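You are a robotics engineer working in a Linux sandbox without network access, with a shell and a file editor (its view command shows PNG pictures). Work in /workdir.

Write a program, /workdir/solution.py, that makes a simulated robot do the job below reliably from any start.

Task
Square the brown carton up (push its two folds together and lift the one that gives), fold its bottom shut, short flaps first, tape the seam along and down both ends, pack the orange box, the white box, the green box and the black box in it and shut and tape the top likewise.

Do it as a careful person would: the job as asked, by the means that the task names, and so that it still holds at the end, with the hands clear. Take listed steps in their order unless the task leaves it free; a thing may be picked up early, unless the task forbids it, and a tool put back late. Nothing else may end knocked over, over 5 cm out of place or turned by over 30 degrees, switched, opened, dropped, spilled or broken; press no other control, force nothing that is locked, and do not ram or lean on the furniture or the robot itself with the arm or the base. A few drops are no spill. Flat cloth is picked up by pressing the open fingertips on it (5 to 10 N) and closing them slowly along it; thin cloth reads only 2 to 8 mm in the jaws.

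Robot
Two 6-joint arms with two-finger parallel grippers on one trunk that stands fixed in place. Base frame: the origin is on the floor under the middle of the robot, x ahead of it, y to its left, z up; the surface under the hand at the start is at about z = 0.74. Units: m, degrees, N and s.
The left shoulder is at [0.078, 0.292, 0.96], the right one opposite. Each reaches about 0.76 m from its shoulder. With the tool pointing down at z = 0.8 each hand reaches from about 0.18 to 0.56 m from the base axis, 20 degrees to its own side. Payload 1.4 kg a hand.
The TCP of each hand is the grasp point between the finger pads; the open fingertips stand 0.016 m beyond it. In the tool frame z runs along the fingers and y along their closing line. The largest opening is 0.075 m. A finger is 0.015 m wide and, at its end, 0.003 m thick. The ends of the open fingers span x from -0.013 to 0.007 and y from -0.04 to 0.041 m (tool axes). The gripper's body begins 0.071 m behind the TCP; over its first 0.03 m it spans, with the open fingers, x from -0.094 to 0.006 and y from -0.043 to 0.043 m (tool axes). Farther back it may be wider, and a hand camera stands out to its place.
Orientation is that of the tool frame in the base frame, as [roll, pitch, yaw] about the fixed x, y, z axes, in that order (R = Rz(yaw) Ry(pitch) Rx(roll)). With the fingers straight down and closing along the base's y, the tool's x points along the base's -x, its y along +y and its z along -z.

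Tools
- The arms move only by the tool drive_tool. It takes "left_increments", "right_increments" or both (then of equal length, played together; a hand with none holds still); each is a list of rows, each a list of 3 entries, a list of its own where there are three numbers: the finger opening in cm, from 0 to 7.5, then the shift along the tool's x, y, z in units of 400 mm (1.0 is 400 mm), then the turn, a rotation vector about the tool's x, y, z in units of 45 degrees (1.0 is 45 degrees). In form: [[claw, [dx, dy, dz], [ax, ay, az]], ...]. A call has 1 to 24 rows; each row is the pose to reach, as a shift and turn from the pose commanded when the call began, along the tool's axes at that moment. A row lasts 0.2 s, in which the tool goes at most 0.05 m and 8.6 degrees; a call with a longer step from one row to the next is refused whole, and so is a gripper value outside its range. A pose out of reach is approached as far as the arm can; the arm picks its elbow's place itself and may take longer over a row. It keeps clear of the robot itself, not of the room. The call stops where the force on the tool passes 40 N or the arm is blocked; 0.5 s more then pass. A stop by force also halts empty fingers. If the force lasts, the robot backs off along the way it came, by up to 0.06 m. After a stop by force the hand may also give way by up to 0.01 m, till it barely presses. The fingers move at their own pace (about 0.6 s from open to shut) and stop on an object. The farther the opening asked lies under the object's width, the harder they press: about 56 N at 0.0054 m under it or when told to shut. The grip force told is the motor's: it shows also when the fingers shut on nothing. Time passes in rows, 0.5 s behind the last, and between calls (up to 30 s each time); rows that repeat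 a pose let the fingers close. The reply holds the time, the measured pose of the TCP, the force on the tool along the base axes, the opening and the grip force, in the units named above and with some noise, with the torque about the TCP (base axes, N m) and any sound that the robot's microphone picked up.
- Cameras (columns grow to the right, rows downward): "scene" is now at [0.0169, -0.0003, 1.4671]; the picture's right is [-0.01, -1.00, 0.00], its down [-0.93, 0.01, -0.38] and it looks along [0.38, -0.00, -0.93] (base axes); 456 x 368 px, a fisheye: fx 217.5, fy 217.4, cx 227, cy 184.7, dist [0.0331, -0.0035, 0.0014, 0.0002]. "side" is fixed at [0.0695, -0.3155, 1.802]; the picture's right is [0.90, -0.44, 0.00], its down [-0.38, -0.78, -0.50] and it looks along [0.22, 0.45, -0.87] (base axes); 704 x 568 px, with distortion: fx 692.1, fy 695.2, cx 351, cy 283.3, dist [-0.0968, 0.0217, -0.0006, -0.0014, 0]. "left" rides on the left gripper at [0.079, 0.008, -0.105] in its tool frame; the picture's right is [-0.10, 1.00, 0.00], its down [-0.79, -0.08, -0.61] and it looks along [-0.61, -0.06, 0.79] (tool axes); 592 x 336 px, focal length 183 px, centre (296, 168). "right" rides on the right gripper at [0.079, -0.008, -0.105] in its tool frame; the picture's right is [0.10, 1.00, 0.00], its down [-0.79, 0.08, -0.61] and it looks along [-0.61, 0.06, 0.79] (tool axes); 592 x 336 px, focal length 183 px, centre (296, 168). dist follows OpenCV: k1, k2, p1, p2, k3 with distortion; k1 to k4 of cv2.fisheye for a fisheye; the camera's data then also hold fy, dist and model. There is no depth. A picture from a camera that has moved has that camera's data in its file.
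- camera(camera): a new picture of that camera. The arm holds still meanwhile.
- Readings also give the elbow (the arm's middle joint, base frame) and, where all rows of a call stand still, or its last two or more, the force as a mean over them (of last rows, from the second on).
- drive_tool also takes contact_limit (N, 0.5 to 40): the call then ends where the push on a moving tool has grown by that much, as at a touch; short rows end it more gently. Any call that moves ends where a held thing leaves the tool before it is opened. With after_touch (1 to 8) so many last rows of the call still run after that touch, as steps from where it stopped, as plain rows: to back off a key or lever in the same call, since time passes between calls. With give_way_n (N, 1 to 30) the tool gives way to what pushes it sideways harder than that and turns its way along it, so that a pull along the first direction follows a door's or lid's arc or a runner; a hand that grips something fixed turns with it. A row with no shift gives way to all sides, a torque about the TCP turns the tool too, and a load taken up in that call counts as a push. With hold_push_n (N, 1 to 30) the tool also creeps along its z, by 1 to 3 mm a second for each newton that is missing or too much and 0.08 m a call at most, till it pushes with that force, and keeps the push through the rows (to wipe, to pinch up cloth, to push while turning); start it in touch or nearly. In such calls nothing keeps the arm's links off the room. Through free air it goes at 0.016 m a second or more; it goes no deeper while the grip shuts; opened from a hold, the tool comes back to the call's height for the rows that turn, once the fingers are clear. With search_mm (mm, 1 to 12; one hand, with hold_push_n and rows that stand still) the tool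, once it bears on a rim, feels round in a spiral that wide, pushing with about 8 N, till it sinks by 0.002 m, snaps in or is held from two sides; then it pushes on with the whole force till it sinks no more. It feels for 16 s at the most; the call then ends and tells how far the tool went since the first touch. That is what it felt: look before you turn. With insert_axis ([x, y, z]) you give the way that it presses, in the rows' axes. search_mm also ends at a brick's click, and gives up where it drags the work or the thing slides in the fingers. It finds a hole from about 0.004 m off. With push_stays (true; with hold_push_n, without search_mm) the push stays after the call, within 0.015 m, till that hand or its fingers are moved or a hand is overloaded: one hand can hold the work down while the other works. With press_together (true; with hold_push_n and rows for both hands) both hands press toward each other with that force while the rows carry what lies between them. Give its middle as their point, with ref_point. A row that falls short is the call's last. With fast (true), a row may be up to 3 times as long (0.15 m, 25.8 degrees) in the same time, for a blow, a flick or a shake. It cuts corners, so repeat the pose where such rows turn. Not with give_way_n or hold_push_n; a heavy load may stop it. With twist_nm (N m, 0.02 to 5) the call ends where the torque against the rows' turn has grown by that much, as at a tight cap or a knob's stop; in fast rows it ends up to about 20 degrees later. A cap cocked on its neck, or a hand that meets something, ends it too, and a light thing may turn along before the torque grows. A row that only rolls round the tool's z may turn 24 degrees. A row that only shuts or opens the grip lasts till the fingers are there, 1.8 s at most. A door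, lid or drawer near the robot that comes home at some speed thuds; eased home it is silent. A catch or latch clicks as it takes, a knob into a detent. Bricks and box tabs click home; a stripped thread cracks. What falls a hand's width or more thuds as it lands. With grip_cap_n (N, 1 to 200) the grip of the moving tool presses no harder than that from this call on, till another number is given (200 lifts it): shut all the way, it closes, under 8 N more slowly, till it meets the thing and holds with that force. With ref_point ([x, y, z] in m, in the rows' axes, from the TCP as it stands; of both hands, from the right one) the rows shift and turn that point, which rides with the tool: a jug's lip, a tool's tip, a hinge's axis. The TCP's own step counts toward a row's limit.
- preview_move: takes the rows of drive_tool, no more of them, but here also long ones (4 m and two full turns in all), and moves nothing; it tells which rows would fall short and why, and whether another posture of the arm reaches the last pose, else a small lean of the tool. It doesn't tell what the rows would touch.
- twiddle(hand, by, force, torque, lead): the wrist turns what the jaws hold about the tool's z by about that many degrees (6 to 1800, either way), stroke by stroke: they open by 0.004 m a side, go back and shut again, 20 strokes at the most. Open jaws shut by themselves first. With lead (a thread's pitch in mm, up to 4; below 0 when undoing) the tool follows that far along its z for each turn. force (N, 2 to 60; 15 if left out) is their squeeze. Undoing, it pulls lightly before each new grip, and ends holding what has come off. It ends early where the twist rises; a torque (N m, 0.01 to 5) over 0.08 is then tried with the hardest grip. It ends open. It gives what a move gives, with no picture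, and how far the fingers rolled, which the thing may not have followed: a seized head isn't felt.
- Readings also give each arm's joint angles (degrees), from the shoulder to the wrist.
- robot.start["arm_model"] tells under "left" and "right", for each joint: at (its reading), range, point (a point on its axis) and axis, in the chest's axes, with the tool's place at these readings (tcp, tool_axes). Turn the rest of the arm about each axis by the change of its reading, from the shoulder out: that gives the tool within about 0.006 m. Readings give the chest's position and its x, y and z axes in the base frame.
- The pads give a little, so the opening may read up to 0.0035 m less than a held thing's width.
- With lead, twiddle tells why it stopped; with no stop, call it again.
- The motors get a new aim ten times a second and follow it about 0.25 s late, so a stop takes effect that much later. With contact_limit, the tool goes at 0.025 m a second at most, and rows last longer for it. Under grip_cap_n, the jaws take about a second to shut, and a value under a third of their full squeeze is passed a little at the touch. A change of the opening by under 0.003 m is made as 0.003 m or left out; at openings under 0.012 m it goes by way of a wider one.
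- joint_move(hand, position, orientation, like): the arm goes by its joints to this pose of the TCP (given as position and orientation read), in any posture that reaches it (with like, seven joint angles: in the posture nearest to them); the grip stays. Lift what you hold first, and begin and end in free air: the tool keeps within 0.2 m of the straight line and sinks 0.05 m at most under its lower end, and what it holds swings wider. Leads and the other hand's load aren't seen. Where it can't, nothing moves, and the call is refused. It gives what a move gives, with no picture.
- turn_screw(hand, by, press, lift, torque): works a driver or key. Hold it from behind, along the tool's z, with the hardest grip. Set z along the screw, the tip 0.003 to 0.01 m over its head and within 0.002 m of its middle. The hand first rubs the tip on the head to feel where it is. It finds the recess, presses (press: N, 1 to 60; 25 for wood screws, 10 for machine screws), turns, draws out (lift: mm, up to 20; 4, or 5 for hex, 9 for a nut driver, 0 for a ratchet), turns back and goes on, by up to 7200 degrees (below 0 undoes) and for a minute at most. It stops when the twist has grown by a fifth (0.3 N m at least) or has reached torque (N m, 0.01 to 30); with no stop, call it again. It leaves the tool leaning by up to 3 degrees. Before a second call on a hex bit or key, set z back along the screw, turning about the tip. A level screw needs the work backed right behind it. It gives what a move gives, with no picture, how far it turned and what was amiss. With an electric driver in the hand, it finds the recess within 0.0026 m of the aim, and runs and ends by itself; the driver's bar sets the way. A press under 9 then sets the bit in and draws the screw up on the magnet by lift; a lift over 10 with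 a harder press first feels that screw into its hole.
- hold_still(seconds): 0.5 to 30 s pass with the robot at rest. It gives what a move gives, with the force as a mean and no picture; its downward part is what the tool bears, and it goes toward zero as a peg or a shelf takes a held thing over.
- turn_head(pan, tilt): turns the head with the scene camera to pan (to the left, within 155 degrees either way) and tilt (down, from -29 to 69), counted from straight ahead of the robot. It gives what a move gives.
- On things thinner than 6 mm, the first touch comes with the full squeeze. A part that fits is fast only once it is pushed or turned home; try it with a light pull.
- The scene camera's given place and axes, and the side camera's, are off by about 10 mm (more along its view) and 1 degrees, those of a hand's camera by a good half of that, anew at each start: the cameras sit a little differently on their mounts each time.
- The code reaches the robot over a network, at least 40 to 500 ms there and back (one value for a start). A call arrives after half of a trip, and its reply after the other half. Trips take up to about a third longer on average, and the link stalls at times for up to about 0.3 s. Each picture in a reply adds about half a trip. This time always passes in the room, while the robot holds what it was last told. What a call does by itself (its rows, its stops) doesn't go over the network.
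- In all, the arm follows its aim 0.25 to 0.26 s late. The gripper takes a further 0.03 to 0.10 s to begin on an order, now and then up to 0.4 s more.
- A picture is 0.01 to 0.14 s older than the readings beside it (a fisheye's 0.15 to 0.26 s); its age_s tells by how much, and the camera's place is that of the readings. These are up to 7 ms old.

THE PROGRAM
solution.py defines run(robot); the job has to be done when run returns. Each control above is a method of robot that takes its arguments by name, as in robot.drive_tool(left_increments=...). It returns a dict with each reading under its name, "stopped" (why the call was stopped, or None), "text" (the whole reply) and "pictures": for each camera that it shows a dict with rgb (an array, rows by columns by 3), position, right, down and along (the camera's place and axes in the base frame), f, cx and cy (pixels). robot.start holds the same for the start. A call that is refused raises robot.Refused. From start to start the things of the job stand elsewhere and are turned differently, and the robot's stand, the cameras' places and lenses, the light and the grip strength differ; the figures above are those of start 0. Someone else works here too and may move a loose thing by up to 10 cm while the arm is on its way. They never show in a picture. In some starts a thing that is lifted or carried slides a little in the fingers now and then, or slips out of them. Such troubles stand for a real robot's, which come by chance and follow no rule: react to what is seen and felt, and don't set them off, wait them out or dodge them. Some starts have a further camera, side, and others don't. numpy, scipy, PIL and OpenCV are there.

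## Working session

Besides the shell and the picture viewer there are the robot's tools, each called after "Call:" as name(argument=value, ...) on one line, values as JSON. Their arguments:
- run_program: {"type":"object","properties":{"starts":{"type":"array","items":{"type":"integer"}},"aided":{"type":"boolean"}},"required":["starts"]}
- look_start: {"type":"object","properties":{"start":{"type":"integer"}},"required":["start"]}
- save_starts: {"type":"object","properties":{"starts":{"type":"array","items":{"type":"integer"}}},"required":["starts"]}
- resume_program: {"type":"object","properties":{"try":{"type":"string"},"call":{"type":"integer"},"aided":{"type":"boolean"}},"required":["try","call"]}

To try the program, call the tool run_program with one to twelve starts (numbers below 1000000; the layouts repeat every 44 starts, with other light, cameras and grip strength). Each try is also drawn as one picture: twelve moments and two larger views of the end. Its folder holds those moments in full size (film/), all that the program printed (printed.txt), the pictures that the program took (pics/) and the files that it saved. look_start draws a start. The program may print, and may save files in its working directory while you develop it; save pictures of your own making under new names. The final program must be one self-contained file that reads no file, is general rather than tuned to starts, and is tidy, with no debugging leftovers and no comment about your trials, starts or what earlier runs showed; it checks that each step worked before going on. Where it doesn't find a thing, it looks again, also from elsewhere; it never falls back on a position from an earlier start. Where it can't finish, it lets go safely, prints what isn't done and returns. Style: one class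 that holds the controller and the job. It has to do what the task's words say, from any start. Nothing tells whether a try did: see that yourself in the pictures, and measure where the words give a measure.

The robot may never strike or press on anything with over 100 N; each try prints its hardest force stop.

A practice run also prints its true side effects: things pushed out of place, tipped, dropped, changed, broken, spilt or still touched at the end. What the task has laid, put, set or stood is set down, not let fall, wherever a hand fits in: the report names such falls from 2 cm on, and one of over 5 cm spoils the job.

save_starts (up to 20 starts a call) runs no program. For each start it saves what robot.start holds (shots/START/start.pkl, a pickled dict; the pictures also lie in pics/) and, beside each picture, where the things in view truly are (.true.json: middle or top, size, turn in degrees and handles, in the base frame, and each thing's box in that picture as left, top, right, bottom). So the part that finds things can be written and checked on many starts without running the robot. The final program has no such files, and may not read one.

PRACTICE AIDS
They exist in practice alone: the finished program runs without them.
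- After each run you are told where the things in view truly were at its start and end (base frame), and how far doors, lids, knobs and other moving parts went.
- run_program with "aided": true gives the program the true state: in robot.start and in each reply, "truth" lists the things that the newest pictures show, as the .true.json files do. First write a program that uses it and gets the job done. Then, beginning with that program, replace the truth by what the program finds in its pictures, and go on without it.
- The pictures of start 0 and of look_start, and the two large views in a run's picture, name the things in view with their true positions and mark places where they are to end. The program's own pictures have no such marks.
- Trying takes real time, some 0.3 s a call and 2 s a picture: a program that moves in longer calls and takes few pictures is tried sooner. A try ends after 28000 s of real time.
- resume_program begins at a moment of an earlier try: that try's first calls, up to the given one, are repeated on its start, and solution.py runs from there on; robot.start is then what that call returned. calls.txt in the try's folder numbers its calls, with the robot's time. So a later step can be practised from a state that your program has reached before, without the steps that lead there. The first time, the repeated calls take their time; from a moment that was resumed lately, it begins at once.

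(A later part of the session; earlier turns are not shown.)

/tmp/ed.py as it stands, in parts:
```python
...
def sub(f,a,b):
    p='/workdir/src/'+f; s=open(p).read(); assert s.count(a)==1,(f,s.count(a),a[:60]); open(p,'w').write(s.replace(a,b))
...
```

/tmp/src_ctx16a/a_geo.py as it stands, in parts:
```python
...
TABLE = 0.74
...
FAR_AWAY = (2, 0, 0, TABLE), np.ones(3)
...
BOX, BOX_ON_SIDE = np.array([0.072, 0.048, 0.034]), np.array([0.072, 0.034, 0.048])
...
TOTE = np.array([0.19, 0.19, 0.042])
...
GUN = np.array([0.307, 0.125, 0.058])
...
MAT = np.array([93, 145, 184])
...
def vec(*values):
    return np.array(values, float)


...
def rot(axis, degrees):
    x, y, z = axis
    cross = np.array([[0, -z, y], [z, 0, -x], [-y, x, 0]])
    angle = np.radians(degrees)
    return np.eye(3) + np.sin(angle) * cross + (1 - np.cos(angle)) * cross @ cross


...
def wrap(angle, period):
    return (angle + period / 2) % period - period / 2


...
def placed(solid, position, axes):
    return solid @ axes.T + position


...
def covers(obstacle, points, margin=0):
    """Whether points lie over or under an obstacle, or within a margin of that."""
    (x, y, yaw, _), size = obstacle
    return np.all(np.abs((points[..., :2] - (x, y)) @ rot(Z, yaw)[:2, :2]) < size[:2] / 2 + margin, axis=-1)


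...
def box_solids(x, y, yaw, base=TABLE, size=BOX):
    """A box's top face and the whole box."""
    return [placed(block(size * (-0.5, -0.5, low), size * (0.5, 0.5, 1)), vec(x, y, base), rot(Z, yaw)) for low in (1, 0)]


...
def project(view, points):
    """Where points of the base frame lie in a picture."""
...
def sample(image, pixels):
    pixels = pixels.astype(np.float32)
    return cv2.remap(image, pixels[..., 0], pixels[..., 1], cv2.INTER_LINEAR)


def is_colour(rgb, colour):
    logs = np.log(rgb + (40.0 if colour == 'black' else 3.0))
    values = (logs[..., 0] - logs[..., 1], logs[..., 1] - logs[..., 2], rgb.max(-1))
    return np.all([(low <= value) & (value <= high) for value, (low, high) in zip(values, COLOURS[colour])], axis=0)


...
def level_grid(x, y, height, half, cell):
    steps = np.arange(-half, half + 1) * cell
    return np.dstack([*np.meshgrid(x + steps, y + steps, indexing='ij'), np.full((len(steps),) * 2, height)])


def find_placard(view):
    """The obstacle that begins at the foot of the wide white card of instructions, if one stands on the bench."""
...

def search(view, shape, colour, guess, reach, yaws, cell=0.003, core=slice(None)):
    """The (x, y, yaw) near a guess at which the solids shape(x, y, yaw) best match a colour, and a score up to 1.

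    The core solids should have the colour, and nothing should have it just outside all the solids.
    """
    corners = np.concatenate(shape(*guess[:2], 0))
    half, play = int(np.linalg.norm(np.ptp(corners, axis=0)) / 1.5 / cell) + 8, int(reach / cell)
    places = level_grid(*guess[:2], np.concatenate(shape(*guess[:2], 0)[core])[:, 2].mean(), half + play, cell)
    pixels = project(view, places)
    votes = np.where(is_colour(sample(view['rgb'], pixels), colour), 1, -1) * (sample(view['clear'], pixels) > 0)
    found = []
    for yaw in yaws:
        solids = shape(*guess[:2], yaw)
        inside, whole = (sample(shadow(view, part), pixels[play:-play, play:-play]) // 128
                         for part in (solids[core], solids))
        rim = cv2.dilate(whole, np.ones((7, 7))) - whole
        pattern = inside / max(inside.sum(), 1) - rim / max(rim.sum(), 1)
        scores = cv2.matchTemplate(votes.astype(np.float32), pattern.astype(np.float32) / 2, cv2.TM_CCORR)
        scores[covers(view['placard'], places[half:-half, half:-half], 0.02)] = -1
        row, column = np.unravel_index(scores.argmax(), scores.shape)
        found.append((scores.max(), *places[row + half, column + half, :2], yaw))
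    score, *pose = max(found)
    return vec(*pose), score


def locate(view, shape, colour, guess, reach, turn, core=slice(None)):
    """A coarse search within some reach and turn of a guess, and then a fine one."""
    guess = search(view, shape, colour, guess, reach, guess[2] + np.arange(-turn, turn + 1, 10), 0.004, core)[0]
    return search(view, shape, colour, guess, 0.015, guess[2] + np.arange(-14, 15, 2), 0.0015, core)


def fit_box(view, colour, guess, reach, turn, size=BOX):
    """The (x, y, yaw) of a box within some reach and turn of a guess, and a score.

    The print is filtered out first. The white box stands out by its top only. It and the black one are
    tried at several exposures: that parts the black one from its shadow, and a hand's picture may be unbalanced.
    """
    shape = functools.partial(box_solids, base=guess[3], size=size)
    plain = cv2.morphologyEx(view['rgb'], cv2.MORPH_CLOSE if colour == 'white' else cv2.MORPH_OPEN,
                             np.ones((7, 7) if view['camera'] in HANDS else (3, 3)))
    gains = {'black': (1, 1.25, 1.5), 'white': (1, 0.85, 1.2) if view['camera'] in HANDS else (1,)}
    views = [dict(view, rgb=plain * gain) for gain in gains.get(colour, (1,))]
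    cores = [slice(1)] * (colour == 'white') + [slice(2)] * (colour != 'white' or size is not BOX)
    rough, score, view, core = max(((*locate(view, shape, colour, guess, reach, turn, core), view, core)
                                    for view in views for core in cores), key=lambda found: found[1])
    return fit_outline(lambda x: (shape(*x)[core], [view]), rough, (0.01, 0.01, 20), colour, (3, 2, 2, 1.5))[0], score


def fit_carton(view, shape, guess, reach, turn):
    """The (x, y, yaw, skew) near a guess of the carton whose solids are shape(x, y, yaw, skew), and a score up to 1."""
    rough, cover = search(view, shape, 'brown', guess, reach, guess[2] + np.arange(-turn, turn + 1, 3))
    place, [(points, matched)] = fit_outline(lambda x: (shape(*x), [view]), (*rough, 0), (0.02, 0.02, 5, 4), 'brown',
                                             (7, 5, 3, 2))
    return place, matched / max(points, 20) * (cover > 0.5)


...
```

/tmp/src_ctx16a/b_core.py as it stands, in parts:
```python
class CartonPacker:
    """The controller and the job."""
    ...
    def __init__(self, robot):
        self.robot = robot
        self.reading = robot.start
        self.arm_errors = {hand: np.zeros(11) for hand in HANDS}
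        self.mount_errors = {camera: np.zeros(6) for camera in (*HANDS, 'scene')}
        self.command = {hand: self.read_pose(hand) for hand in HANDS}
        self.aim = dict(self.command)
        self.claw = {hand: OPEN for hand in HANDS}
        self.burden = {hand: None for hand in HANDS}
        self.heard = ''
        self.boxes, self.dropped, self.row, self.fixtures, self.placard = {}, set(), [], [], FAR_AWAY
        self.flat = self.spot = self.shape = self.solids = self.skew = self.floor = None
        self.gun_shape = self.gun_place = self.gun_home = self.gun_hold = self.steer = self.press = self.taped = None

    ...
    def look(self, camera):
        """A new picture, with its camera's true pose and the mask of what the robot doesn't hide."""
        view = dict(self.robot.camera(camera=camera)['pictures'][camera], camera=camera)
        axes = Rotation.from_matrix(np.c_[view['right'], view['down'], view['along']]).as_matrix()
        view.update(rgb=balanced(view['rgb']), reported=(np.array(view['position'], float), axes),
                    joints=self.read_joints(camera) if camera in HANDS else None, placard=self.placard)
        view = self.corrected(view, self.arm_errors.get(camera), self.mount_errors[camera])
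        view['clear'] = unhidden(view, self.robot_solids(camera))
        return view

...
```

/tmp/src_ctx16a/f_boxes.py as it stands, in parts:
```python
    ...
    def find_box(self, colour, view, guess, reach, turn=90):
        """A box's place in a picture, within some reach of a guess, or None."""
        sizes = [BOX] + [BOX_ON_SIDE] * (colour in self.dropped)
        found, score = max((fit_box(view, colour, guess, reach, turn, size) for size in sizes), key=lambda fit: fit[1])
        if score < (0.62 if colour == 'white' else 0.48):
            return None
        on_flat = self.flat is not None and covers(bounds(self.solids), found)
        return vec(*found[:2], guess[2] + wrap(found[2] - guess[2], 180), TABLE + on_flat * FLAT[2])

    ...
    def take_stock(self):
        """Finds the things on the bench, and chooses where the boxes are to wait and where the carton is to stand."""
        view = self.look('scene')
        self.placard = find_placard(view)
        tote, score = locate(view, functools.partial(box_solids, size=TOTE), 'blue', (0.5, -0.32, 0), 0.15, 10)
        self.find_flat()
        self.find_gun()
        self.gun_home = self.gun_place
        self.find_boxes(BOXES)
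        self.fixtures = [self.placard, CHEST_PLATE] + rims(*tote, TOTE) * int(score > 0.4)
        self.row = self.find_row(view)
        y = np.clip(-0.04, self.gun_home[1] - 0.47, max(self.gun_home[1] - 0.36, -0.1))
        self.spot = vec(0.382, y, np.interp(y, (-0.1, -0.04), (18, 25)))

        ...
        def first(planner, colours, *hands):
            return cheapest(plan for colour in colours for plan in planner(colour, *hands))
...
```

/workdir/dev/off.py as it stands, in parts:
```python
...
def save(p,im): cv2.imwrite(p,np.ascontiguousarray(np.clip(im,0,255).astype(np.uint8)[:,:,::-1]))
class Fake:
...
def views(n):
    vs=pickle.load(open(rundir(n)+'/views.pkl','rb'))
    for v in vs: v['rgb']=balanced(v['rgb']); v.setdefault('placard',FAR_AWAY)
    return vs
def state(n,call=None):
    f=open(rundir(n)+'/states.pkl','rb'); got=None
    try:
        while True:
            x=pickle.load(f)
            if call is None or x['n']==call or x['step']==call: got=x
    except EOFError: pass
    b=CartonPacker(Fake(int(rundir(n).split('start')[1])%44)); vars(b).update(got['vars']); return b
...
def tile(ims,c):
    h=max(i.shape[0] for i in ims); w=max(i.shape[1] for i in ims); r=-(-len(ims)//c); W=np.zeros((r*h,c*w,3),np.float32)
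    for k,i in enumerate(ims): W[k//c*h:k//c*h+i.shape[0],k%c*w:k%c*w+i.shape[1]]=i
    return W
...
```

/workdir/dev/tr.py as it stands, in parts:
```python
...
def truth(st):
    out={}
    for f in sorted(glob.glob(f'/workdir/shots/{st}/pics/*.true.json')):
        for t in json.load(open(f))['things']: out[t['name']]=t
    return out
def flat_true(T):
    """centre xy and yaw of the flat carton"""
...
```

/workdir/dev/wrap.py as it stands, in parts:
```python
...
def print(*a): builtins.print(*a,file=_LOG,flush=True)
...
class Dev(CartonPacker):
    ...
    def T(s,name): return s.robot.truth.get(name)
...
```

View /tmp/t.png

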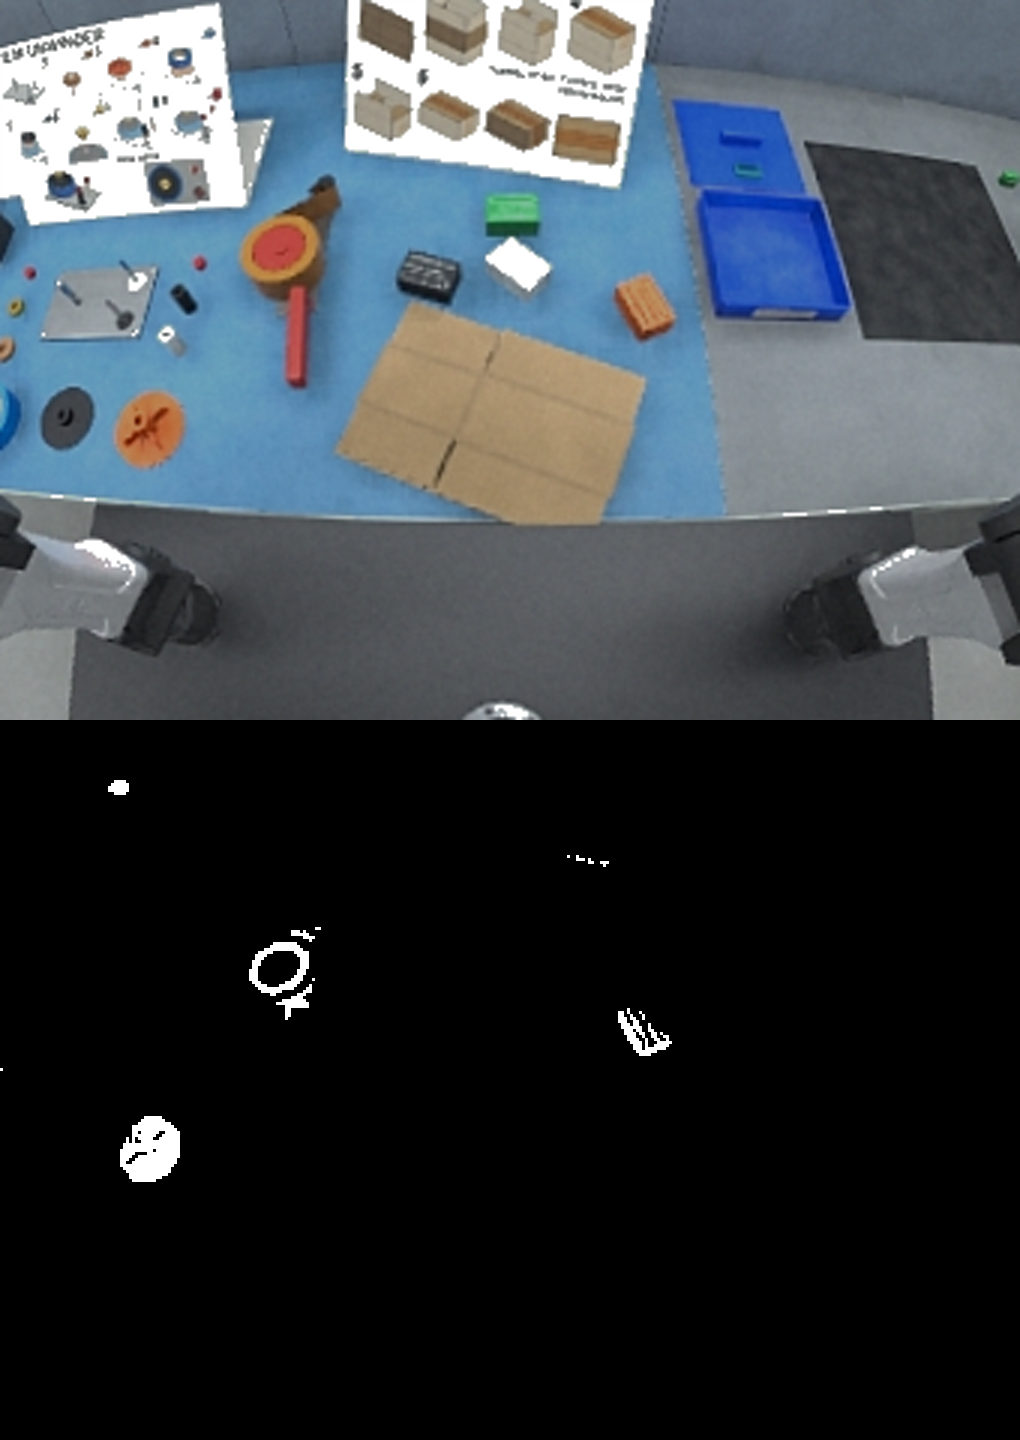

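Call:
save_starts(starts=[1000,1001,1002,1003,1004,1005,1006,1007,1008,1009,1010,1011,1012,1013,1014,1015,1016,1017,1018,1019])

```text
shots/1000: start.pkl, pics/000_scene.true.json, pics/000_right.true.json, pics/000_left.true.json, pics/000_side.true.json
shots/1001: start.pkl, pics/000_scene.true.json, pics/000_right.true.json, pics/000_left.true.json, pics/000_side.true.json
shots/1002: start.pkl, pics/000_scene.true.json, pics/000_right.true.json, pics/000_left.true.json, pics/000_side.true.json
shots/1003: start.pkl, pics/000_scene.true.json, pics/000_right.true.json, pics/000_left.true.json, pics/000_side.true.json
shots/1004: start.pkl, pics/000_scene.true.json, pics/000_right.true.json, pics/000_left.true.json, pics/000_side.true.json
shots/1005: start.pkl, pics/000_scene.true.json, pics/000_right.true.json, pics/000_left.true.json, pics/000_side.true.json
shots/1006: start.pkl, pics/000_scene.true.json, pics/000_right.true.json, pics/000_left.true.json, pics/000_side.true.json
shots/1007: start.pkl, pics/000_scene.true.json, pics/000_right.true.json, pics/000_left.true.json, pics/000_side.true.json
shots/1008: start.pkl, pics/000_scene.true.json, pics/000_right.true.json, pics/000_left.true.json, pics/000_side.true.json
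shots/1009: start.pkl, pics/000_scene.true.json, pics/000_right.true.json, pics/000_left.true.json, pics/000_side.true.json
shots/1010: start.pkl, pics/000_scene.true.json, pics/000_right.true.json, pics/000_left.true.json, pics/000_side.true.json
shots/1011: start.pkl, pics/000_scene.true.json, pics/000_right.true.json, pics/000_left.true.json, pics/000_side.true.json
shots/1012: start.pkl, pics/000_scene.true.json, pics/000_right.true.json, pics/000_left.true.json, pics/000_side.true.json
shots/1013: start.pkl, pics/000_scene.true.json, pics/000_right.true.json, pics/000_left.true.json, pics/000_side.true.json
shots/1014: start.pkl, pics/000_scene.true.json, pics/000_right.true.json, pics/000_left.true.json, pics/000_side.true.json
shots/1015: start.pkl, pics/000_scene.true.json, pics/000_right.true.json, pics/000_left.true.json, pics/000_side.true.json
shots/1016: start.pkl, pics/000_scene.true.json, pics/000_right.true.json, pics/000_left.true.json, pics/000_side.true.json
shots/1017: start.pkl, pics/000_scene.true.json, pics/000_right.true.json, pics/000_left.true.json, pics/000_side.true.json
shots/1018: start.pkl, pics/000_scene.true.json, pics/000_right.true.json, pics/000_left.true.json, pics/000_side.true.json
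shots/1019: start.pkl, pics/000_scene.true.json, pics/000_right.true.json, pics/000_left.true.json, pics/000_side.true.json
```

Call:
save_starts(starts=[1020,1021,1022,1023,1024,1025,1026,1027,1028,1029,1030,1031,1032,1033,1034,1035,1036,1037,1038,1039])

```text
shots/1020: start.pkl, pics/000_scene.true.json, pics/000_right.true.json, pics/000_left.true.json, pics/000_side.true.json
shots/1021: start.pkl, pics/000_scene.true.json, pics/000_right.true.json, pics/000_left.true.json, pics/000_side.true.json
shots/1022: start.pkl, pics/000_scene.true.json, pics/000_right.true.json, pics/000_left.true.json, pics/000_side.true.json
shots/1023: start.pkl, pics/000_scene.true.json, pics/000_right.true.json, pics/000_left.true.json, pics/000_side.true.json
shots/1024: start.pkl, pics/000_scene.true.json, pics/000_right.true.json, pics/000_left.true.json, pics/000_side.true.json
shots/1025: start.pkl, pics/000_scene.true.json, pics/000_right.true.json, pics/000_left.true.json, pics/000_side.true.json
shots/1026: start.pkl, pics/000_scene.true.json, pics/000_right.true.json, pics/000_left.true.json, pics/000_side.true.json
shots/1027: start.pkl, pics/000_scene.true.json, pics/000_right.true.json, pics/000_left.true.json, pics/000_side.true.json
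shots/1028: start.pkl, pics/000_scene.true.json, pics/000_right.true.json, pics/000_left.true.json, pics/000_side.true.json
shots/1029: start.pkl, pics/000_scene.true.json, pics/000_right.true.json, pics/000_left.true.json, pics/000_side.true.json
shots/1030: start.pkl, pics/000_scene.true.json, pics/000_right.true.json, pics/000_left.true.json, pics/000_side.true.json
shots/1031: start.pkl, pics/000_scene.true.json, pics/000_right.true.json, pics/000_left.true.json, pics/000_side.true.json
shots/1032: start.pkl, pics/000_scene.true.json, pics/000_right.true.json, pics/000_left.true.json, pics/000_side.true.json
shots/1033: start.pkl, pics/000_scene.true.json, pics/000_right.true.json, pics/000_left.true.json, pics/000_side.true.json
shots/1034: start.pkl, pics/000_scene.true.json, pics/000_right.true.json, pics/000_left.true.json, pics/000_side.true.json
shots/1035: start.pkl, pics/000_scene.true.json, pics/000_right.true.json, pics/000_left.true.json, pics/000_side.true.json
shots/1036: start.pkl, pics/000_scene.true.json, pics/000_right.true.json, pics/000_left.true.json, pics/000_side.true.json
shots/1037: start.pkl, pics/000_scene.true.json, pics/000_right.true.json, pics/000_left.true.json, pics/000_side.true.json
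shots/1038: start.pkl, pics/000_scene.true.json, pics/000_right.true.json, pics/000_left.true.json, pics/000_side.true.json
shots/1039: start.pkl, pics/000_scene.true.json, pics/000_right.true.json, pics/000_left.true.json, pics/000_side.true.json
```

Call:
save_starts(starts=[1040,1041,1042,1043,1044,1045,1046,1047,1048,1049,1050,1051,1052,1053,1054,1055,1056,1057,1058,99])

```text
shots/1040: start.pkl, pics/000_scene.true.json, pics/000_right.true.json, pics/000_left.true.json, pics/000_side.true.json
shots/1041: start.pkl, pics/000_scene.true.json, pics/000_right.true.json, pics/000_left.true.json, pics/000_side.true.json
shots/1042: start.pkl, pics/000_scene.true.json, pics/000_right.true.json, pics/000_left.true.json, pics/000_side.true.json
shots/1043: start.pkl, pics/000_scene.true.json, pics/000_right.true.json, pics/000_left.true.json, pics/000_side.true.json
shots/1044: start.pkl, pics/000_scene.true.json, pics/000_right.true.json, pics/000_left.true.json, pics/000_side.true.json
shots/1045: start.pkl, pics/000_scene.true.json, pics/000_right.true.json, pics/000_left.true.json, pics/000_side.true.json
shots/1046: start.pkl, pics/000_scene.true.json, pics/000_right.true.json, pics/000_left.true.json, pics/000_side.true.json
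shots/1047: start.pkl, pics/000_scene.true.json, pics/000_right.true.json, pics/000_left.true.json, pics/000_side.true.json
shots/1048: start.pkl, pics/000_scene.true.json, pics/000_right.true.json, pics/000_left.true.json, pics/000_side.true.json
shots/1049: start.pkl, pics/000_scene.true.json, pics/000_right.true.json, pics/000_left.true.json, pics/000_side.true.json
shots/1050: start.pkl, pics/000_scene.true.json, pics/000_right.true.json, pics/000_left.true.json, pics/000_side.true.json
shots/1051: start.pkl, pics/000_scene.true.json, pics/000_right.true.json, pics/000_left.true.json, pics/000_side.true.json
shots/1052: start.pkl, pics/000_scene.true.json, pics/000_right.true.json, pics/000_left.true.json, pics/000_side.true.json
shots/1053: start.pkl, pics/000_scene.true.json, pics/000_right.true.json, pics/000_left.true.json, pics/000_side.true.json
shots/1054: start.pkl, pics/000_scene.true.json, pics/000_right.true.json, pics/000_left.true.json, pics/000_side.true.json
shots/1055: start.pkl, pics/000_scene.true.json, pics/000_right.true.json, pics/000_left.true.json, pics/000_side.true.json
shots/1056: start.pkl, pics/000_scene.true.json, pics/000_right.true.json, pics/000_left.true.json, pics/000_side.true.json
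shots/1057: start.pkl, pics/000_scene.true.json, pics/000_right.true.json, pics/000_left.true.json, pics/000_side.true.json
shots/1058: start.pkl, pics/000_scene.true.json, pics/000_right.true.json, pics/000_left.true.json, pics/000_side.true.json
shots/99: start.pkl, pics/000_scene.true.json, pics/000_right.true.json, pics/000_left.true.json, pics/000_side.true.json
```

```bash
cd /workdir; cat dev/tr.py; ls dev; ls shots/0 shots/0/pics
```

```text
import json,glob,numpy as np
def truth(st):
    out={}
    for f in sorted(glob.glob(f'/workdir/shots/{st}/pics/*.true.json')):
        for t in json.load(open(f))['things']: out[t['name']]=t
    return out
def flat_true(T):
    """centre xy and yaw of the flat carton"""
    if isinstance(T,list): T={t['name']:t for t in T}
    off={'back wall':-0.065,'front wall':0.065,'left wall':0.095,'right wall':-0.095}; out=[]
    for n,o in off.items():
        t=T.get('brown carton '+n)
        if t:
            a=np.array(t['axis']); a=a*np.sign(a[0]); yaw=np.arctan2(a[1],a[0])
            out.append(np.r_[np.array(t['centre'][:2])-o*np.array([-np.sin(yaw),np.cos(yaw)]),np.degrees(yaw)])
    return np.mean(out,0) if out else None
900_start26
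base.py
bh.py
boxerr.py
brief.sh
cal.py
calibs.pkl
cam.py
col.py
col2.py
col3.py
dry.py
dry2.py
dry3.py
ed.py
fith.py
fith2.py
fitk.py
full.py
gaps.py
hang.py
hist.py
kin.py
lag.py
last.sh
lay.py
lib0.py
lib1.py
lib2.py
lib3.py
mbox.py
mk.sh
mk2.sh
mock.py
mockfull.py
mont.py
off.py
src_optionB
tbox.py
tr.py
wrap.py
shots/0:
pics
start.pkl

shots/0/pics:
000_left.json
000_left.png
000_left.true.json
000_right.json
000_right.png
000_right.true.json
000_scene.json
000_scene.png
000_scene.true.json
000_side.json
000_side.png
000_side.true.json
```

```bash
cd /workdir; python3 - <<'E'
exec(open('/workdir/dev/ed.py').read())
sub('a_geo.py',"""        scores[covers(view['placard'], places[half:-half, half:-half], 0.02)] = -1
""","""        scores[barred] = -1
""")
sub('a_geo.py',"""    found = []
    for yaw in yaws:""","""    barred = np.any([covers(place, places[half:-half, half:-half], 0.02) for place in view['barred']], axis=0)
    found = []
    for yaw in yaws:""")
sub('b_core.py',"placard=self.placard)","barred=[self.placard])")
sub('f_boxes.py',"""        sizes = [BOX] + [BOX_ON_SIDE] * (colour in self.dropped)
""","""        beyond_gun = (0.5, self.gun_home[1] + 0.6, 0, TABLE), np.ones(3)
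        view = dict(view, barred=[self.placard, beyond_gun, ((*self.gun_place, TABLE), GUN - 0.08)])
        sizes = [BOX] + [BOX_ON_SIDE] * (colour in self.dropped)
""")
E
sed -i "s/v.setdefault('placard',FAR_AWAY)/v.setdefault('barred',[v.get('placard',FAR_AWAY)])/" dev/off.py
cat > dev/percept.py <<'E'
exec(open('/workdir/dev/off.py').read())
import os,multiprocessing
def one(st):
    b=CartonPacker(Fake(st)); T=truth(st); v=b.look('scene'); raw=b.robot.start['pictures']['scene']['rgb']
    mat=raw[is_colour(raw,'mat')]; gain=MAT/np.median(mat,0)
    b.placard=find_placard(v); v['barred']=[b.placard]
    g=T.get('red tape gun') or truth(st%44)['red tape gun']; b.gun_home=b.gun_place=vec(*g['centre'][:2],g['yaw'])+(0.012,0,0)
    out=[]
    for c in COL:
        t=T.get(c+' box')
        if not t: continue
        p=vec(*t['centre'][:2],t['yaw'],TABLE)
        vis=(sample(v['clear'],project(v,box_solids(*p[:3])[1][None]))>0).all()
        vv=dict(v,barred=[b.placard,((0.5, b.gun_home[1] + 0.6, 0, TABLE), np.ones(3)),((*b.gun_place, TABLE), GUN - 0.08)])
        if vis:
            f,s=fit_box(vv,c,p,0.03,90)
            vv['barred']=vv['barred']+[(p,vec(0.09,0.09,0.1))]
            f2,s2=fit_box(vv,c,vec(0.48,-0.03,0,TABLE),0.32,90)
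            out.append((st,c,float(s),float(s2),f2,wrap(f[2]-p[2],180),gain))
    return out
COL=sys.argv[1].split(',')
sts=sorted(int(x) for x in os.listdir('/workdir/shots'))
with multiprocessing.Pool(2) as P: R=sum(P.map(one,sts),[])
for c in COL:
    r=[x for x in R if x[1]==c]; print(c,len(r),'true score pct',np.percentile([x[2] for x in r],[0,3,10,50]).round(2),'false',np.percentile([x[3] for x in r],[50,90,97,100]).round(2))
    for x in sorted(r,key=lambda x:x[2]-x[3])[:5]: print('   ',x[0],'%.2f %.2f'%x[2:4],x[4].round(2),'yawerr %.0f'%x[5],x[6].round(2))
    print('   yaw err',np.percentile([abs(x[5]) for x in r],[50,90,100]).round())
E
time OMP_NUM_THREADS=1 python3 dev/percept.py orange,white,green,black
```

```text
multiprocessing.pool.RemoteTraceback: 
"""
Traceback (most recent call last):
  File "/workdir/dev/percept.py", line 7, in one
    g=T.get('red tape gun') or truth(st%44)['red tape gun']; b.gun_home=b.gun_place=vec(*g['centre'][:2],g['yaw'])+(0.012,0,0)
                               ~~~~~~~~~~~~^^^^^^^^^^^^^^^^
KeyError: 'red tape gun'
"""

The above exception was the direct cause of the following exception:

Traceback (most recent call last):
  File "/workdir/dev/percept.py", line 23, in <module>
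    with multiprocessing.Pool(2) as P: R=sum(P.map(one,sts),[])
                                             ~~~~~^^^^^^^^^
KeyError: 'red tape gun'

real	0m14.735s
user	0m23.500s
sys	0m1.503s
```

```bash
cd /workdir; python3 - <<'E'
s=open('dev/percept.py').read()
s=s.replace("g=T.get('red tape gun') or truth(st%44)['red tape gun'];","g=T.get('red tape gun') or truth(st%44).get('red tape gun')\n    if not g: return []\n   ")
open('dev/percept.py','w').write(s)
E
time OMP_NUM_THREADS=1 python3 dev/percept.py orange,white,green,black
```

```text
orange 54 true score pct [0.13 0.18 0.52 0.69] false [0.24 0.26 0.28 0.39]
    1056 0.13 0.23 [  0.54   0.31 -44.  ] yawerr 74 [0.78 0.8  0.83]
    1044 0.18 0.24 [ 0.47  0.29 -4.  ] yawerr 7 [0.76 0.79 0.82]
    1058 0.17 0.14 [  0.18   0.06 -90.  ] yawerr -56 [0.78 0.78 0.79]
    1017 0.28 0.21 [ 0.36  0.27 -4.  ] yawerr 41 [0.76 0.8  0.83]
    6 0.43 0.24 [  0.53   0.28 -24.  ] yawerr 0 [0.8  0.82 0.84]
   yaw err [ 2.  7. 74.]
white 71 true score pct [0.67 0.7  0.79 0.87] false [0.5  0.57 0.6  0.63]
    19 0.70 0.63 [ 0.77  0.21 63.38] yawerr -1 [1.03 1.01 1.01]
    1031 0.67 0.59 [ 0.77  0.22 65.1 ] yawerr 0 [1.07 1.01 0.96]
    1034 0.72 0.61 [ 0.8  -0.12 86.86] yawerr 2 [0.94 0.94 0.9 ]
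    42 0.76 0.58 [ 0.69 -0.05 86.2 ] yawerr 2 [0.85 0.84 0.88]
    1049 0.70 0.50 [ 0.7  -0.15 82.51] yawerr 0 [0.93 0.97 0.98]
   yaw err [1. 2. 4.]
green 69 true score pct [0.69 0.74 0.75 0.79] false [0.24 0.26 0.37 0.46]
    17 0.73 0.37 [ 0.51  0.09 15.52] yawerr -4 [1.18 1.15 1.14]
    1017 0.83 0.46 [ 0.57 -0.17 -2.15] yawerr -2 [0.76 0.8  0.83]
    8 0.69 0.25 [  0.43   0.19 -14.  ] yawerr -1 [1.03 1.   1.02]
    1014 0.87 0.40 [  0.57   0.09 -15.96] yawerr 0 [0.97 0.98 1.  ]
    1023 0.74 0.25 [ 0.47 -0.19 26.  ] yawerr -3 [1.09 1.14 1.19]
   yaw err [2. 4. 8.]
black 36 true score pct [0.4  0.41 0.47 0.58] false [0.28 0.52 0.53 0.54]
    1020 0.40 0.52 [  0.25   0.06 -87.14] yawerr 17 [1.01 1.01 1.02]
    1031 0.41 0.48 [  0.26   0.22 -88.36] yawerr -6 [1.07 1.01 0.96]
    10 0.54 0.53 [  0.71   0.02 -22.59] yawerr 0 [0.89 0.99 1.07]
    1030 0.53 0.52 [ 0.75  0.09 -6.05] yawerr 23 [0.89 0.94 0.97]
    3 0.56 0.54 [  0.25   0.07 -88.64] yawerr -37 [0.95 0.94 0.95]
   yaw err [ 4. 23. 37.]
real	0m18.032s
user	0m29.748s
sys	0m1.675s
```

```bash
cd /workdir; cat > /tmp/a3.py <<'E'
exec(open('/workdir/dev/off.py').read())
ims=[]
for c,sts in (('orange',(1056,1044,1058,1017,6,99)),('black',(1020,1031,10,1030,3,1019))):
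  for st in sts:
    b=CartonPacker(Fake(st)); T=truth(st); v=b.look('scene'); raw=b.robot.start['pictures']['scene']['rgb']
    t=T.get(c+' box')
    if not t: continue
    p=project(v,vec(*t['centre'])[None])[0].round().astype(int)
    crop=lambda im:cv2.resize(im[p[1]-24:p[1]+24,p[0]-24:p[0]+24].astype(np.float32),None,fx=5,fy=5,interpolation=cv2.INTER_NEAREST)
    plain=cv2.morphologyEx(v['rgb'],cv2.MORPH_OPEN,np.ones((3,3)))
    ims.append(np.vstack([crop(raw),crop(plain),crop(np.dstack([is_colour(plain,c)*255.]*3))]))
    if c=='orange':
        pr=cv2.morphologyEx(raw,cv2.MORPH_OPEN,np.ones((3,3)))
        br=v['rgb'][is_colour(v['rgb'],'brown')]
        print(st,np.median(pr[p[1]-4:p[1]+1,p[0]-3:p[0]+3].reshape(-1,3),0),np.median(plain[p[1]-4:p[1]+1,p[0]-3:p[0]+3].reshape(-1,3),0).round(),'brown',np.median(br,0).round(),np.median(raw[is_colour(v['rgb'],'brown')],0))
save('/tmp/t.png',tile(ims,6))
E
python3 /tmp/a3.py
```

```text
1056 [247. 179. 120.] [191. 143.  99.] brown [177. 151. 114.] [228. 190. 138.]
1044 [230. 168. 116.] [175. 133.  95.] brown [162. 141. 108.] [213. 178. 131.]
1058 [246.5 182.  118. ] [191. 142.  94.] brown [179. 154. 116.] [231. 197. 146.]
1017 [133.   81.5  57. ] [101.  65.  47.] brown [166. 143. 107.] [220. 179. 129.]
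6 [149.5 167.  189. ] [120. 138. 158.] brown [167. 143. 108.] [208. 174. 129.]
99 [242. 141.  81.] [188. 110.  62.] brown [157. 134. 100.] [202. 172. 131.]
```

View /tmp/t.png

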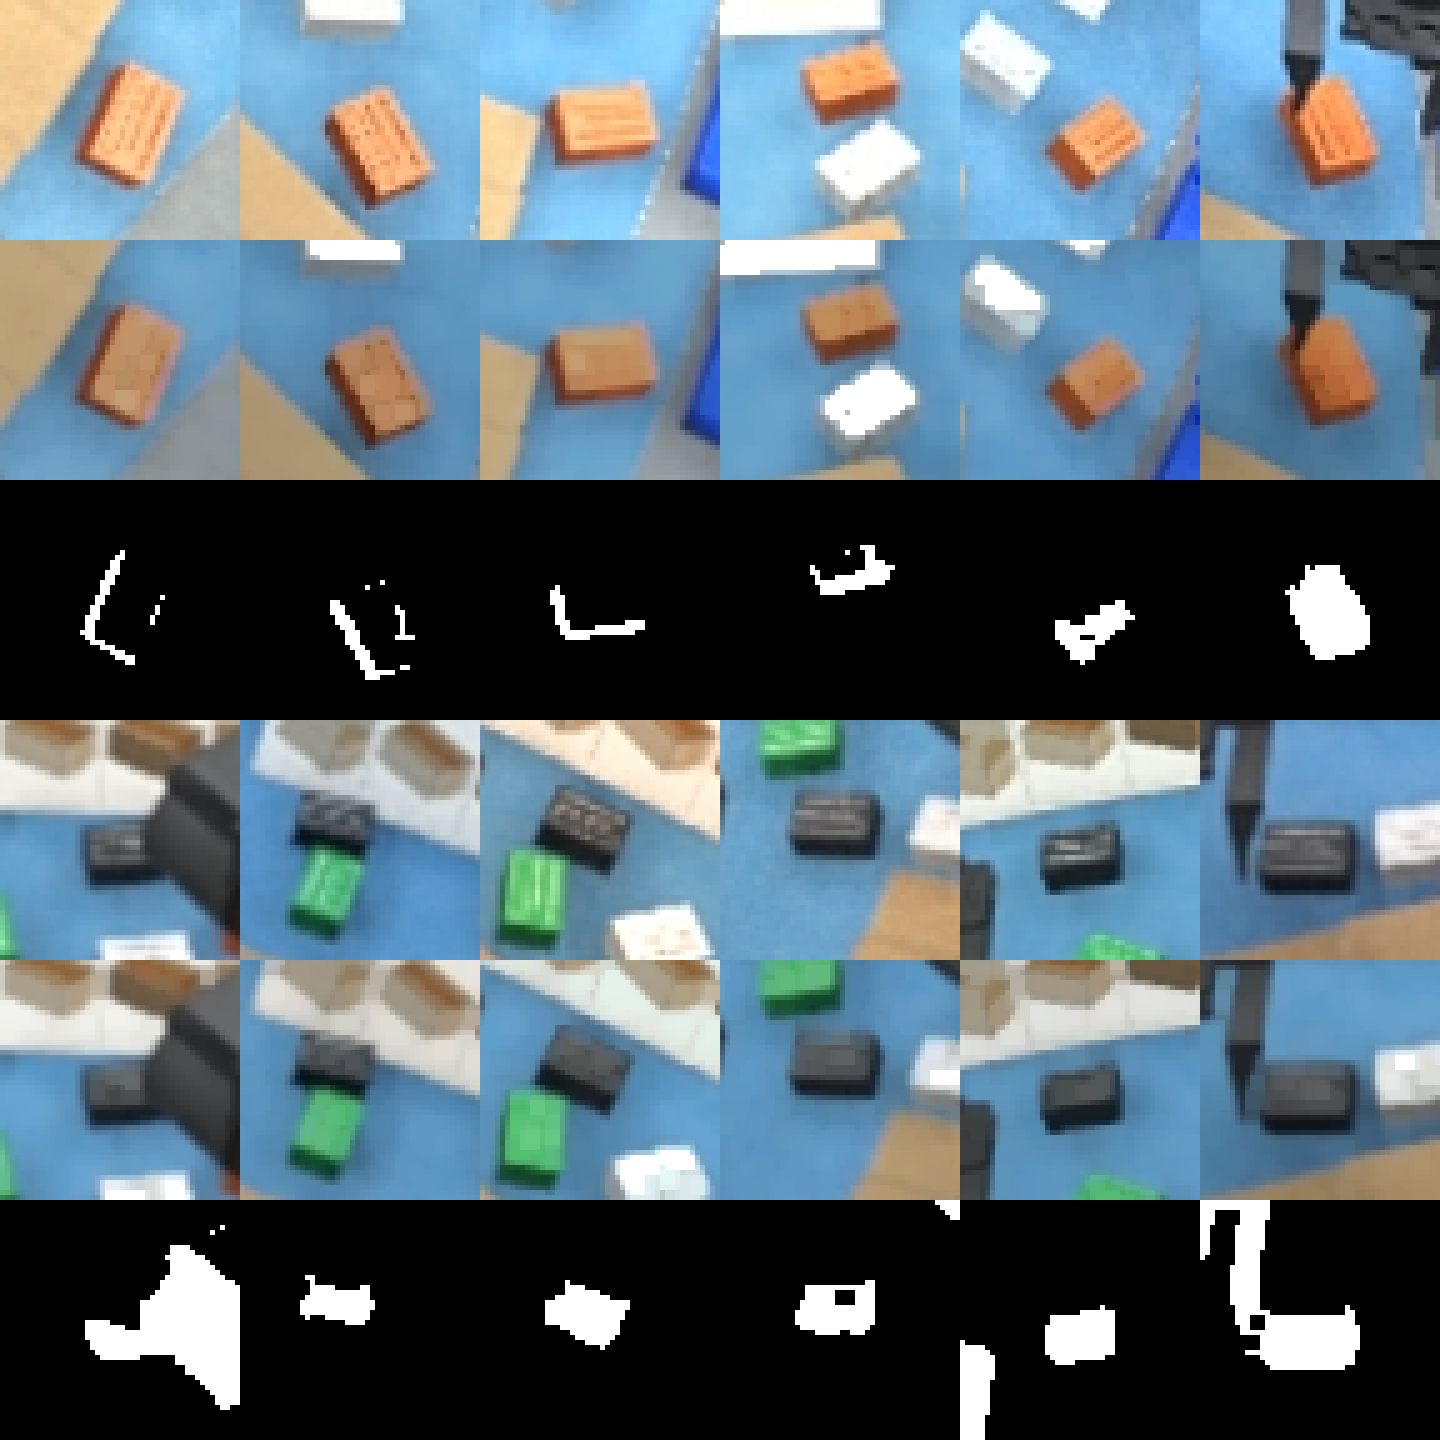

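```bash
cd /workdir; python3 - <<'E'
exec(open('/workdir/dev/ed.py').read())
sub('a_geo.py',"""    The print is filtered out first. The white box stands out by its top only. It and the black one are
    tried at several exposures: that parts the black one from its shadow, and a hand's picture may be unbalanced.
""","""    The print is filtered out first. The white box stands out by its top only. Several exposures are tried:
    black has to be parted from its shadow, orange pales in bright light, and a hand's picture may be unbalanced.
""")
sub('a_geo.py',"""    gains = {'black': (1, 1.25, 1.5), 'white': (1, 0.85, 1.2) if view['camera'] in HANDS else (1,)}
""","""    gains = {'black': (1, 1.25, 1.5), 'white': (1, 0.85, 1.2) if view['camera'] in HANDS else (1,),
             'orange': np.float32([(1, 1, 1), (1.08, 1, 1), (1.16, 1, 1)])}
""")
E
time OMP_NUM_THREADS=1 python3 dev/percept.py orange
cat > dev/percept2.py <<'E'
exec(open('/workdir/dev/off.py').read())
import os,multiprocessing
def one(d):
    r=int(d[:3]),int(d.split('start')[1])
    try: b=state(r,'stock'); vs=views(r)
    except Exception as e: return []
    out=[]
    for v in vs:
        if 'take_stock' in v['why'] and 'find_boxes' in v['why'] and v['camera']=='scene':
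            for c in COL:
                t=v['truth'].get(c+' box')
                if not t: continue
                p=vec(*t['centre'][:2],t['yaw'],TABLE)
                vv=dict(v,barred=[b.placard,((0.5, b.gun_home[1] + 0.6, 0, TABLE), np.ones(3)),((*b.gun_place, TABLE), GUN - 0.08)])
                f,s=fit_box(vv,c,p,0.03,90)
                vv['barred']=vv['barred']+[(p,vec(0.09,0.09,0.1))]
                f2,s2=fit_box(vv,c,vec(0.48,-0.03,0,TABLE),0.32,90)
                out.append((d,c,float(s),float(s2),f2,wrap(f[2]-p[2],180),(f-p[:3])[:2]*1000))
            break
    return out
COL=sys.argv[1].split(',')
ds=[d for d in sorted(os.listdir('/workdir/runs')) if d[:3] in sys.argv[2:]]
with multiprocessing.Pool(2) as P: R=sum(P.map(one,ds),[])
for c in COL:
    r=[x for x in R if x[1]==c]; print(c,len(r),'true score pct',np.percentile([x[2] for x in r],[0,3,10,50]).round(2),'false',np.percentile([x[3] for x in r],[50,90,97,100]).round(2))
    for x in sorted(r,key=lambda x:x[2]-x[3])[:4]: print('   ',x[0],'%.2f %.2f'%x[2:4],x[4].round(2),'yawerr %.0f'%x[5],x[6].round())
    print('   yaw err',np.percentile([abs(x[5]) for x in r],[50,90,100]).round())
E
time OMP_NUM_THREADS=1 python3 dev/percept2.py orange,white,green,black 081 086 074
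```

```text
orange 54 true score pct [0.58 0.63 0.67 0.71] false [0.24 0.31 0.42 0.44]
    37 0.67 0.43 [  0.56   0.19 -56.09] yawerr 1 [1.07 1.08 1.14]
    1017 0.58 0.34 [  0.74  -0.05 100.25] yawerr 12 [0.76 0.8  0.83]
    1021 0.71 0.44 [ 0.79 -0.06 65.05] yawerr -1 [1.   1.02 1.05]
    1049 0.77 0.42 [  0.57   0.18 -38.43] yawerr 1 [0.93 0.97 0.98]
    1014 0.78 0.39 [  0.51  -0.1  -43.77] yawerr 0 [0.97 0.98 1.  ]
   yaw err [ 2.  4. 12.]
orange 34 true score pct [0.67 0.68 0.69 0.73] false [0.28 0.61 0.7  0.71]
    074_start37 0.69 0.71 [ 0.8  -0.01 47.38] yawerr 1 [-0. -3.]
    074_start1 0.72 0.70 [  0.76  -0.03 -76.44] yawerr -1 [2. 0.]
    074_start0 0.74 0.68 [ 0.71  0.01 69.33] yawerr -0 [-4. -3.]
    074_start11 0.76 0.64 [  0.77  -0.12 -68.88] yawerr -1 [2. 3.]
   yaw err [2. 4. 5.]
white 34 true score pct [0.72 0.73 0.83 0.89] false [0.57 0.68 0.69 0.69]
    081_start19 0.72 0.59 [ 0.77  0.2  83.91] yawerr 1 [3. 1.]
    081_start22 0.73 0.57 [ 0.78 -0.1  82.12] yawerr 1 [ 1. -2.]
    074_start4 0.85 0.69 [ 0.66  0.25 65.67] yawerr 0 [-1.  1.]
    074_start3 0.85 0.66 [ 0.81  0.27 68.38] yawerr 4 [-1. -0.]
   yaw err [1. 2. 4.]
green 34 true score pct [0.74 0.75 0.77 0.79] false [0.15 0.15 0.16 0.28]
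    081_start19 0.88 0.28 [0.71 0.12 1.75] yawerr -0 [4. 2.]
    086_start102 0.76 0.15 [ 0.18 -0.1  86.  ] yawerr -5 [1. 2.]
    074_start3 0.77 0.15 [ 0.18 -0.15 86.  ] yawerr -3 [1. 1.]
    074_start11 0.77 0.16 [ 0.18 -0.05 86.  ] yawerr 1 [0. 4.]
   yaw err [2. 4. 8.]
black 34 true score pct [0.55 0.55 0.59 0.63] false [0.33 0.51 0.54 0.58]
    081_start3 0.58 0.54 [ 0.25  0.06 89.75] yawerr -13 [-1. -0.]
    074_start3 0.62 0.58 [ 0.25  0.08 92.69] yawerr 7 [-3. -2.]
    086_start110 0.60 0.52 [  0.25   0.1  -90.27] yawerr -2 [2. 1.]
    074_start27 0.61 0.51 [  0.24   0.06 -50.07] yawerr 6 [ 0. -0.]
   yaw err [ 3.  7. 13.]
real	0m11.964s
user	0m18.687s
sys	0m1.266s

real	0m49.987s
user	1m19.087s
sys	0m6.579s
```

```bash
cd /workdir; python3 - <<'E'
exec(open('/workdir/dev/ed.py').read())
sub('a_geo.py',"""def search(view, shape""","""def find_gap(view):
    \"\"\"The obstacle that takes up the room in front of the bench, up to where the mat begins.\"\"\"
    places = level_grid(0.3, 0.1, TABLE, 60, 0.005)
    on_mat = is_colour(sample(view['rgb'], project(view, places)), 'mat').mean(1) > 0.2
    return (places[on_mat.argmax(), 0, 0] - 1, 0, 0, TABLE), vec(2, 2, 2)


def search(view, shape""")
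sub('f_boxes.py',"""        beyond_gun = (0.5, self.gun_home[1] + 0.6, 0, TABLE), np.ones(3)
        view = dict(view, barred=[self.placard, beyond_gun, ((*self.gun_place, TABLE), GUN - 0.08)])
""","""        beyond_gun = (0.5, self.gun_home[1] + 0.6, 0, TABLE), np.ones(3)
        view = dict(view, barred=[self.placard, self.gap, beyond_gun, ((*self.gun_place, TABLE), GUN - 0.08)])
""")
sub('f_boxes.py',"self.placard = find_placard(view)","self.placard, self.gap = find_placard(view), find_gap(view)")
sub('b_core.py',"""        self.boxes, self.dropped, self.row, self.fixtures, self.placard = {}, set(), [], [], FAR_AWAY
""","""        self.boxes, self.dropped, self.row, self.fixtures = {}, set(), [], []
        self.placard = self.gap = FAR_AWAY
""")
E
cat > /tmp/a4.py <<'E'
exec(open('/workdir/dev/off.py').read())
import os,multiprocessing
def one(st):
    b=CartonPacker(Fake(st)); T=truth(st); v=b.look('scene'); raw=b.robot.start['pictures']['scene']['rgb']
    mat=raw[is_colour(raw,'mat')]; gain=MAT/np.median(mat,0)
    pl=find_placard(v); v['barred']=[pl]
    o={'st':st,'gain':gain,'nmat':len(mat),'plac':pl[0][0]-0.2,'plw':pl[1][1],'gap':find_gap(v)[0][0]+1}
    f=flat_true(T)
    if f is not None:
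        p,s=fit_carton(v,lying,(0.38,0.03,0),0.26,60); o['flat']=s; o['flaterr']=np.linalg.norm(p[:2]-f[:2])
    o['tote']=locate(v, functools.partial(box_solids, size=TOTE), 'blue', (0.5, -0.32, 0), 0.15, 10)[1]
    # colour stats
    def stat(pts,c):
        px=project(v,pts); rgb=sample(v['rgb'],px)[sample(v['clear'],px)>0]
        return (is_colour(rgb,c).mean(),np.median(rgb,0)) if len(rgb)>20 else (np.nan,None)
    o['grey']=stat(level_grid(0.37,-0.62,TABLE,10,0.004),'grey')
    g=T.get('red tape gun')
    if g:
        pts=placed(level_grid(0.035,0.008,0.025,5,0.003),vec(*g['centre']),rot(Z,g['yaw'])); o['red']=stat(pts,'red')
    return o
sts=sorted(int(x) for x in os.listdir('/workdir/shots'))
with multiprocessing.Pool(2) as P: R=P.map(one,sts)
G=np.array([r['gain'] for r in R]); print('gain',G.min(0),G.max(0),'r/b',np.ptp(np.log(G[:,0]/G[:,2])),np.log(G[:,0]/G[:,1]).min(),np.log(G[:,0]/G[:,1]).max(),np.log(G[:,1]/G[:,2]).min(),np.log(G[:,1]/G[:,2]).max())
for k in ('nmat','plac','plw','gap','flat','flaterr','tote'):
    x=[(round(float(r[k]),3),r['st']) for r in R if k in r]; x.sort(); print(k,x[:5],x[len(x)//2],x[-4:])
for k in ('grey','red'):
    x=[(round(float(r[k][0]),2),r['st'],r[k][1].round().tolist()) for r in R if k in r and r[k][1] is not None]; x.sort(); print(k,len(x),x[:8],x[len(x)//2])
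E
OMP_NUM_THREADS=1 python3 /tmp/a4.py; grep -a -c unseen runs/08[16]_*/log.txt | grep -v ":0"
```

```text
gain [0.7323 0.7143 0.7273] [1.2917 1.2832 1.2867] r/b 0.3091644313859081 -0.10766201264610559 0.06436308473908113 -0.0743141600832945 0.09127718594183117
nmat [(6375.0, 22), (7843.0, 10), (7982.0, 1030), (8053.0, 8), (8565.0, 1000)] (10994.0, 1033) [(13596.0, 99), (14298.0, 1053), (14643.0, 1036), (15400.0, 1049)]
plac [(0.623, 1044), (0.63, 13), (0.631, 0), (0.639, 1019), (0.639, 1025)] (0.723, 35) [(0.837, 9), (0.854, 28), (0.856, 1030), (0.857, 1021)]
plw [(0.228, 13), (0.255, 1055), (0.261, 1025), (0.267, 24), (0.267, 1057)] (0.399, 1051) [(0.471, 1038), (0.474, 1030), (0.498, 9), (0.501, 1021)]
gap [(0.175, 0), (0.175, 1008), (0.18, 1019), (0.185, 2), (0.185, 13)] (0.235, 1027) [(0.305, 1039), (0.31, 28), (0.31, 1031), (0.31, 1034)]
flat [(0.0, 1012), (0.0, 1020), (0.0, 1030), (0.541, 1053), (0.58, 17)] (0.927, 1031) [(1.0, 1045), (1.0, 1047), (1.0, 1051), (1.0, 1052)]
flaterr [(0.001, 1010), (0.001, 1036), (0.002, 3), (0.002, 26), (0.002, 1018)] (0.012, 1033) [(0.027, 16), (0.027, 22), (0.031, 1017), (0.033, 1014)]
tote [(0.079, 1042), (0.082, 1001), (0.085, 1000), (0.085, 1045), (0.086, 40)] (0.461, 1017) [(0.816, 1036), (0.851, 4), (0.852, 1052), (0.867, 1016)]
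grey 50 [(0.0, 1, [98.0, 102.0, 104.0]), (0.0, 38, [0.0, 0.0, 0.0]), (0.0, 1004, [98.0, 105.0, 106.0]), (0.0, 1014, [0.0, 0.0, 0.0]), (0.0, 1019, [41.0, 43.0, 44.0]), (0.0, 1044, [46.0, 49.0, 53.0]), (0.0, 1048, [89.0, 94.0, 98.0]), (0.1, 35, [1.0, 1.0, 1.0])] (1.0, 15, [128.0, 137.0, 140.0])
red 9 [(0.6, 1053, [188.0, 73.0, 59.0]), (0.85, 1029, [165.0, 63.0, 55.0]), (0.93, 37, [195.0, 66.0, 58.0]), (0.98, 1016, [212.0, 80.0, 73.0]), (1.0, 12, [199.0, 69.0, 63.0]), (1.0, 26, [193.0, 68.0, 63.0]), (1.0, 43, [188.0, 68.0, 61.0]), (1.0, 1012, [170.0, 66.0, 60.0])] (1.0, 12, [199.0, 69.0, 63.0])
runs/081_start22/log.txt:4
runs/081_start48/log.txt:2
runs/086_start99/log.txt:144
```

```bash
cd /workdir; cat > /tmp/a5.py <<'E'
exec(open('/workdir/dev/off.py').read())
ims=[]
for st in (1012,1020,1030,1053,1004,1048):
    b=CartonPacker(Fake(st)); v=b.look('scene')
    im=v['rgb'].copy(); m=im.copy(); m[is_colour(im,'brown')]=(255,255,0); m[is_colour(im,'grey')]=(0,255,0); m[is_colour(im,'blue')]=(255,0,255); m[v['clear']==0]*=0.5
    ims.append(np.hstack([im[70:270,100:440],m[70:270,100:440]]))
save('/tmp/t.png',tile(ims,2))
E
python3 /tmp/a5.py
```

```text
(no output)
```

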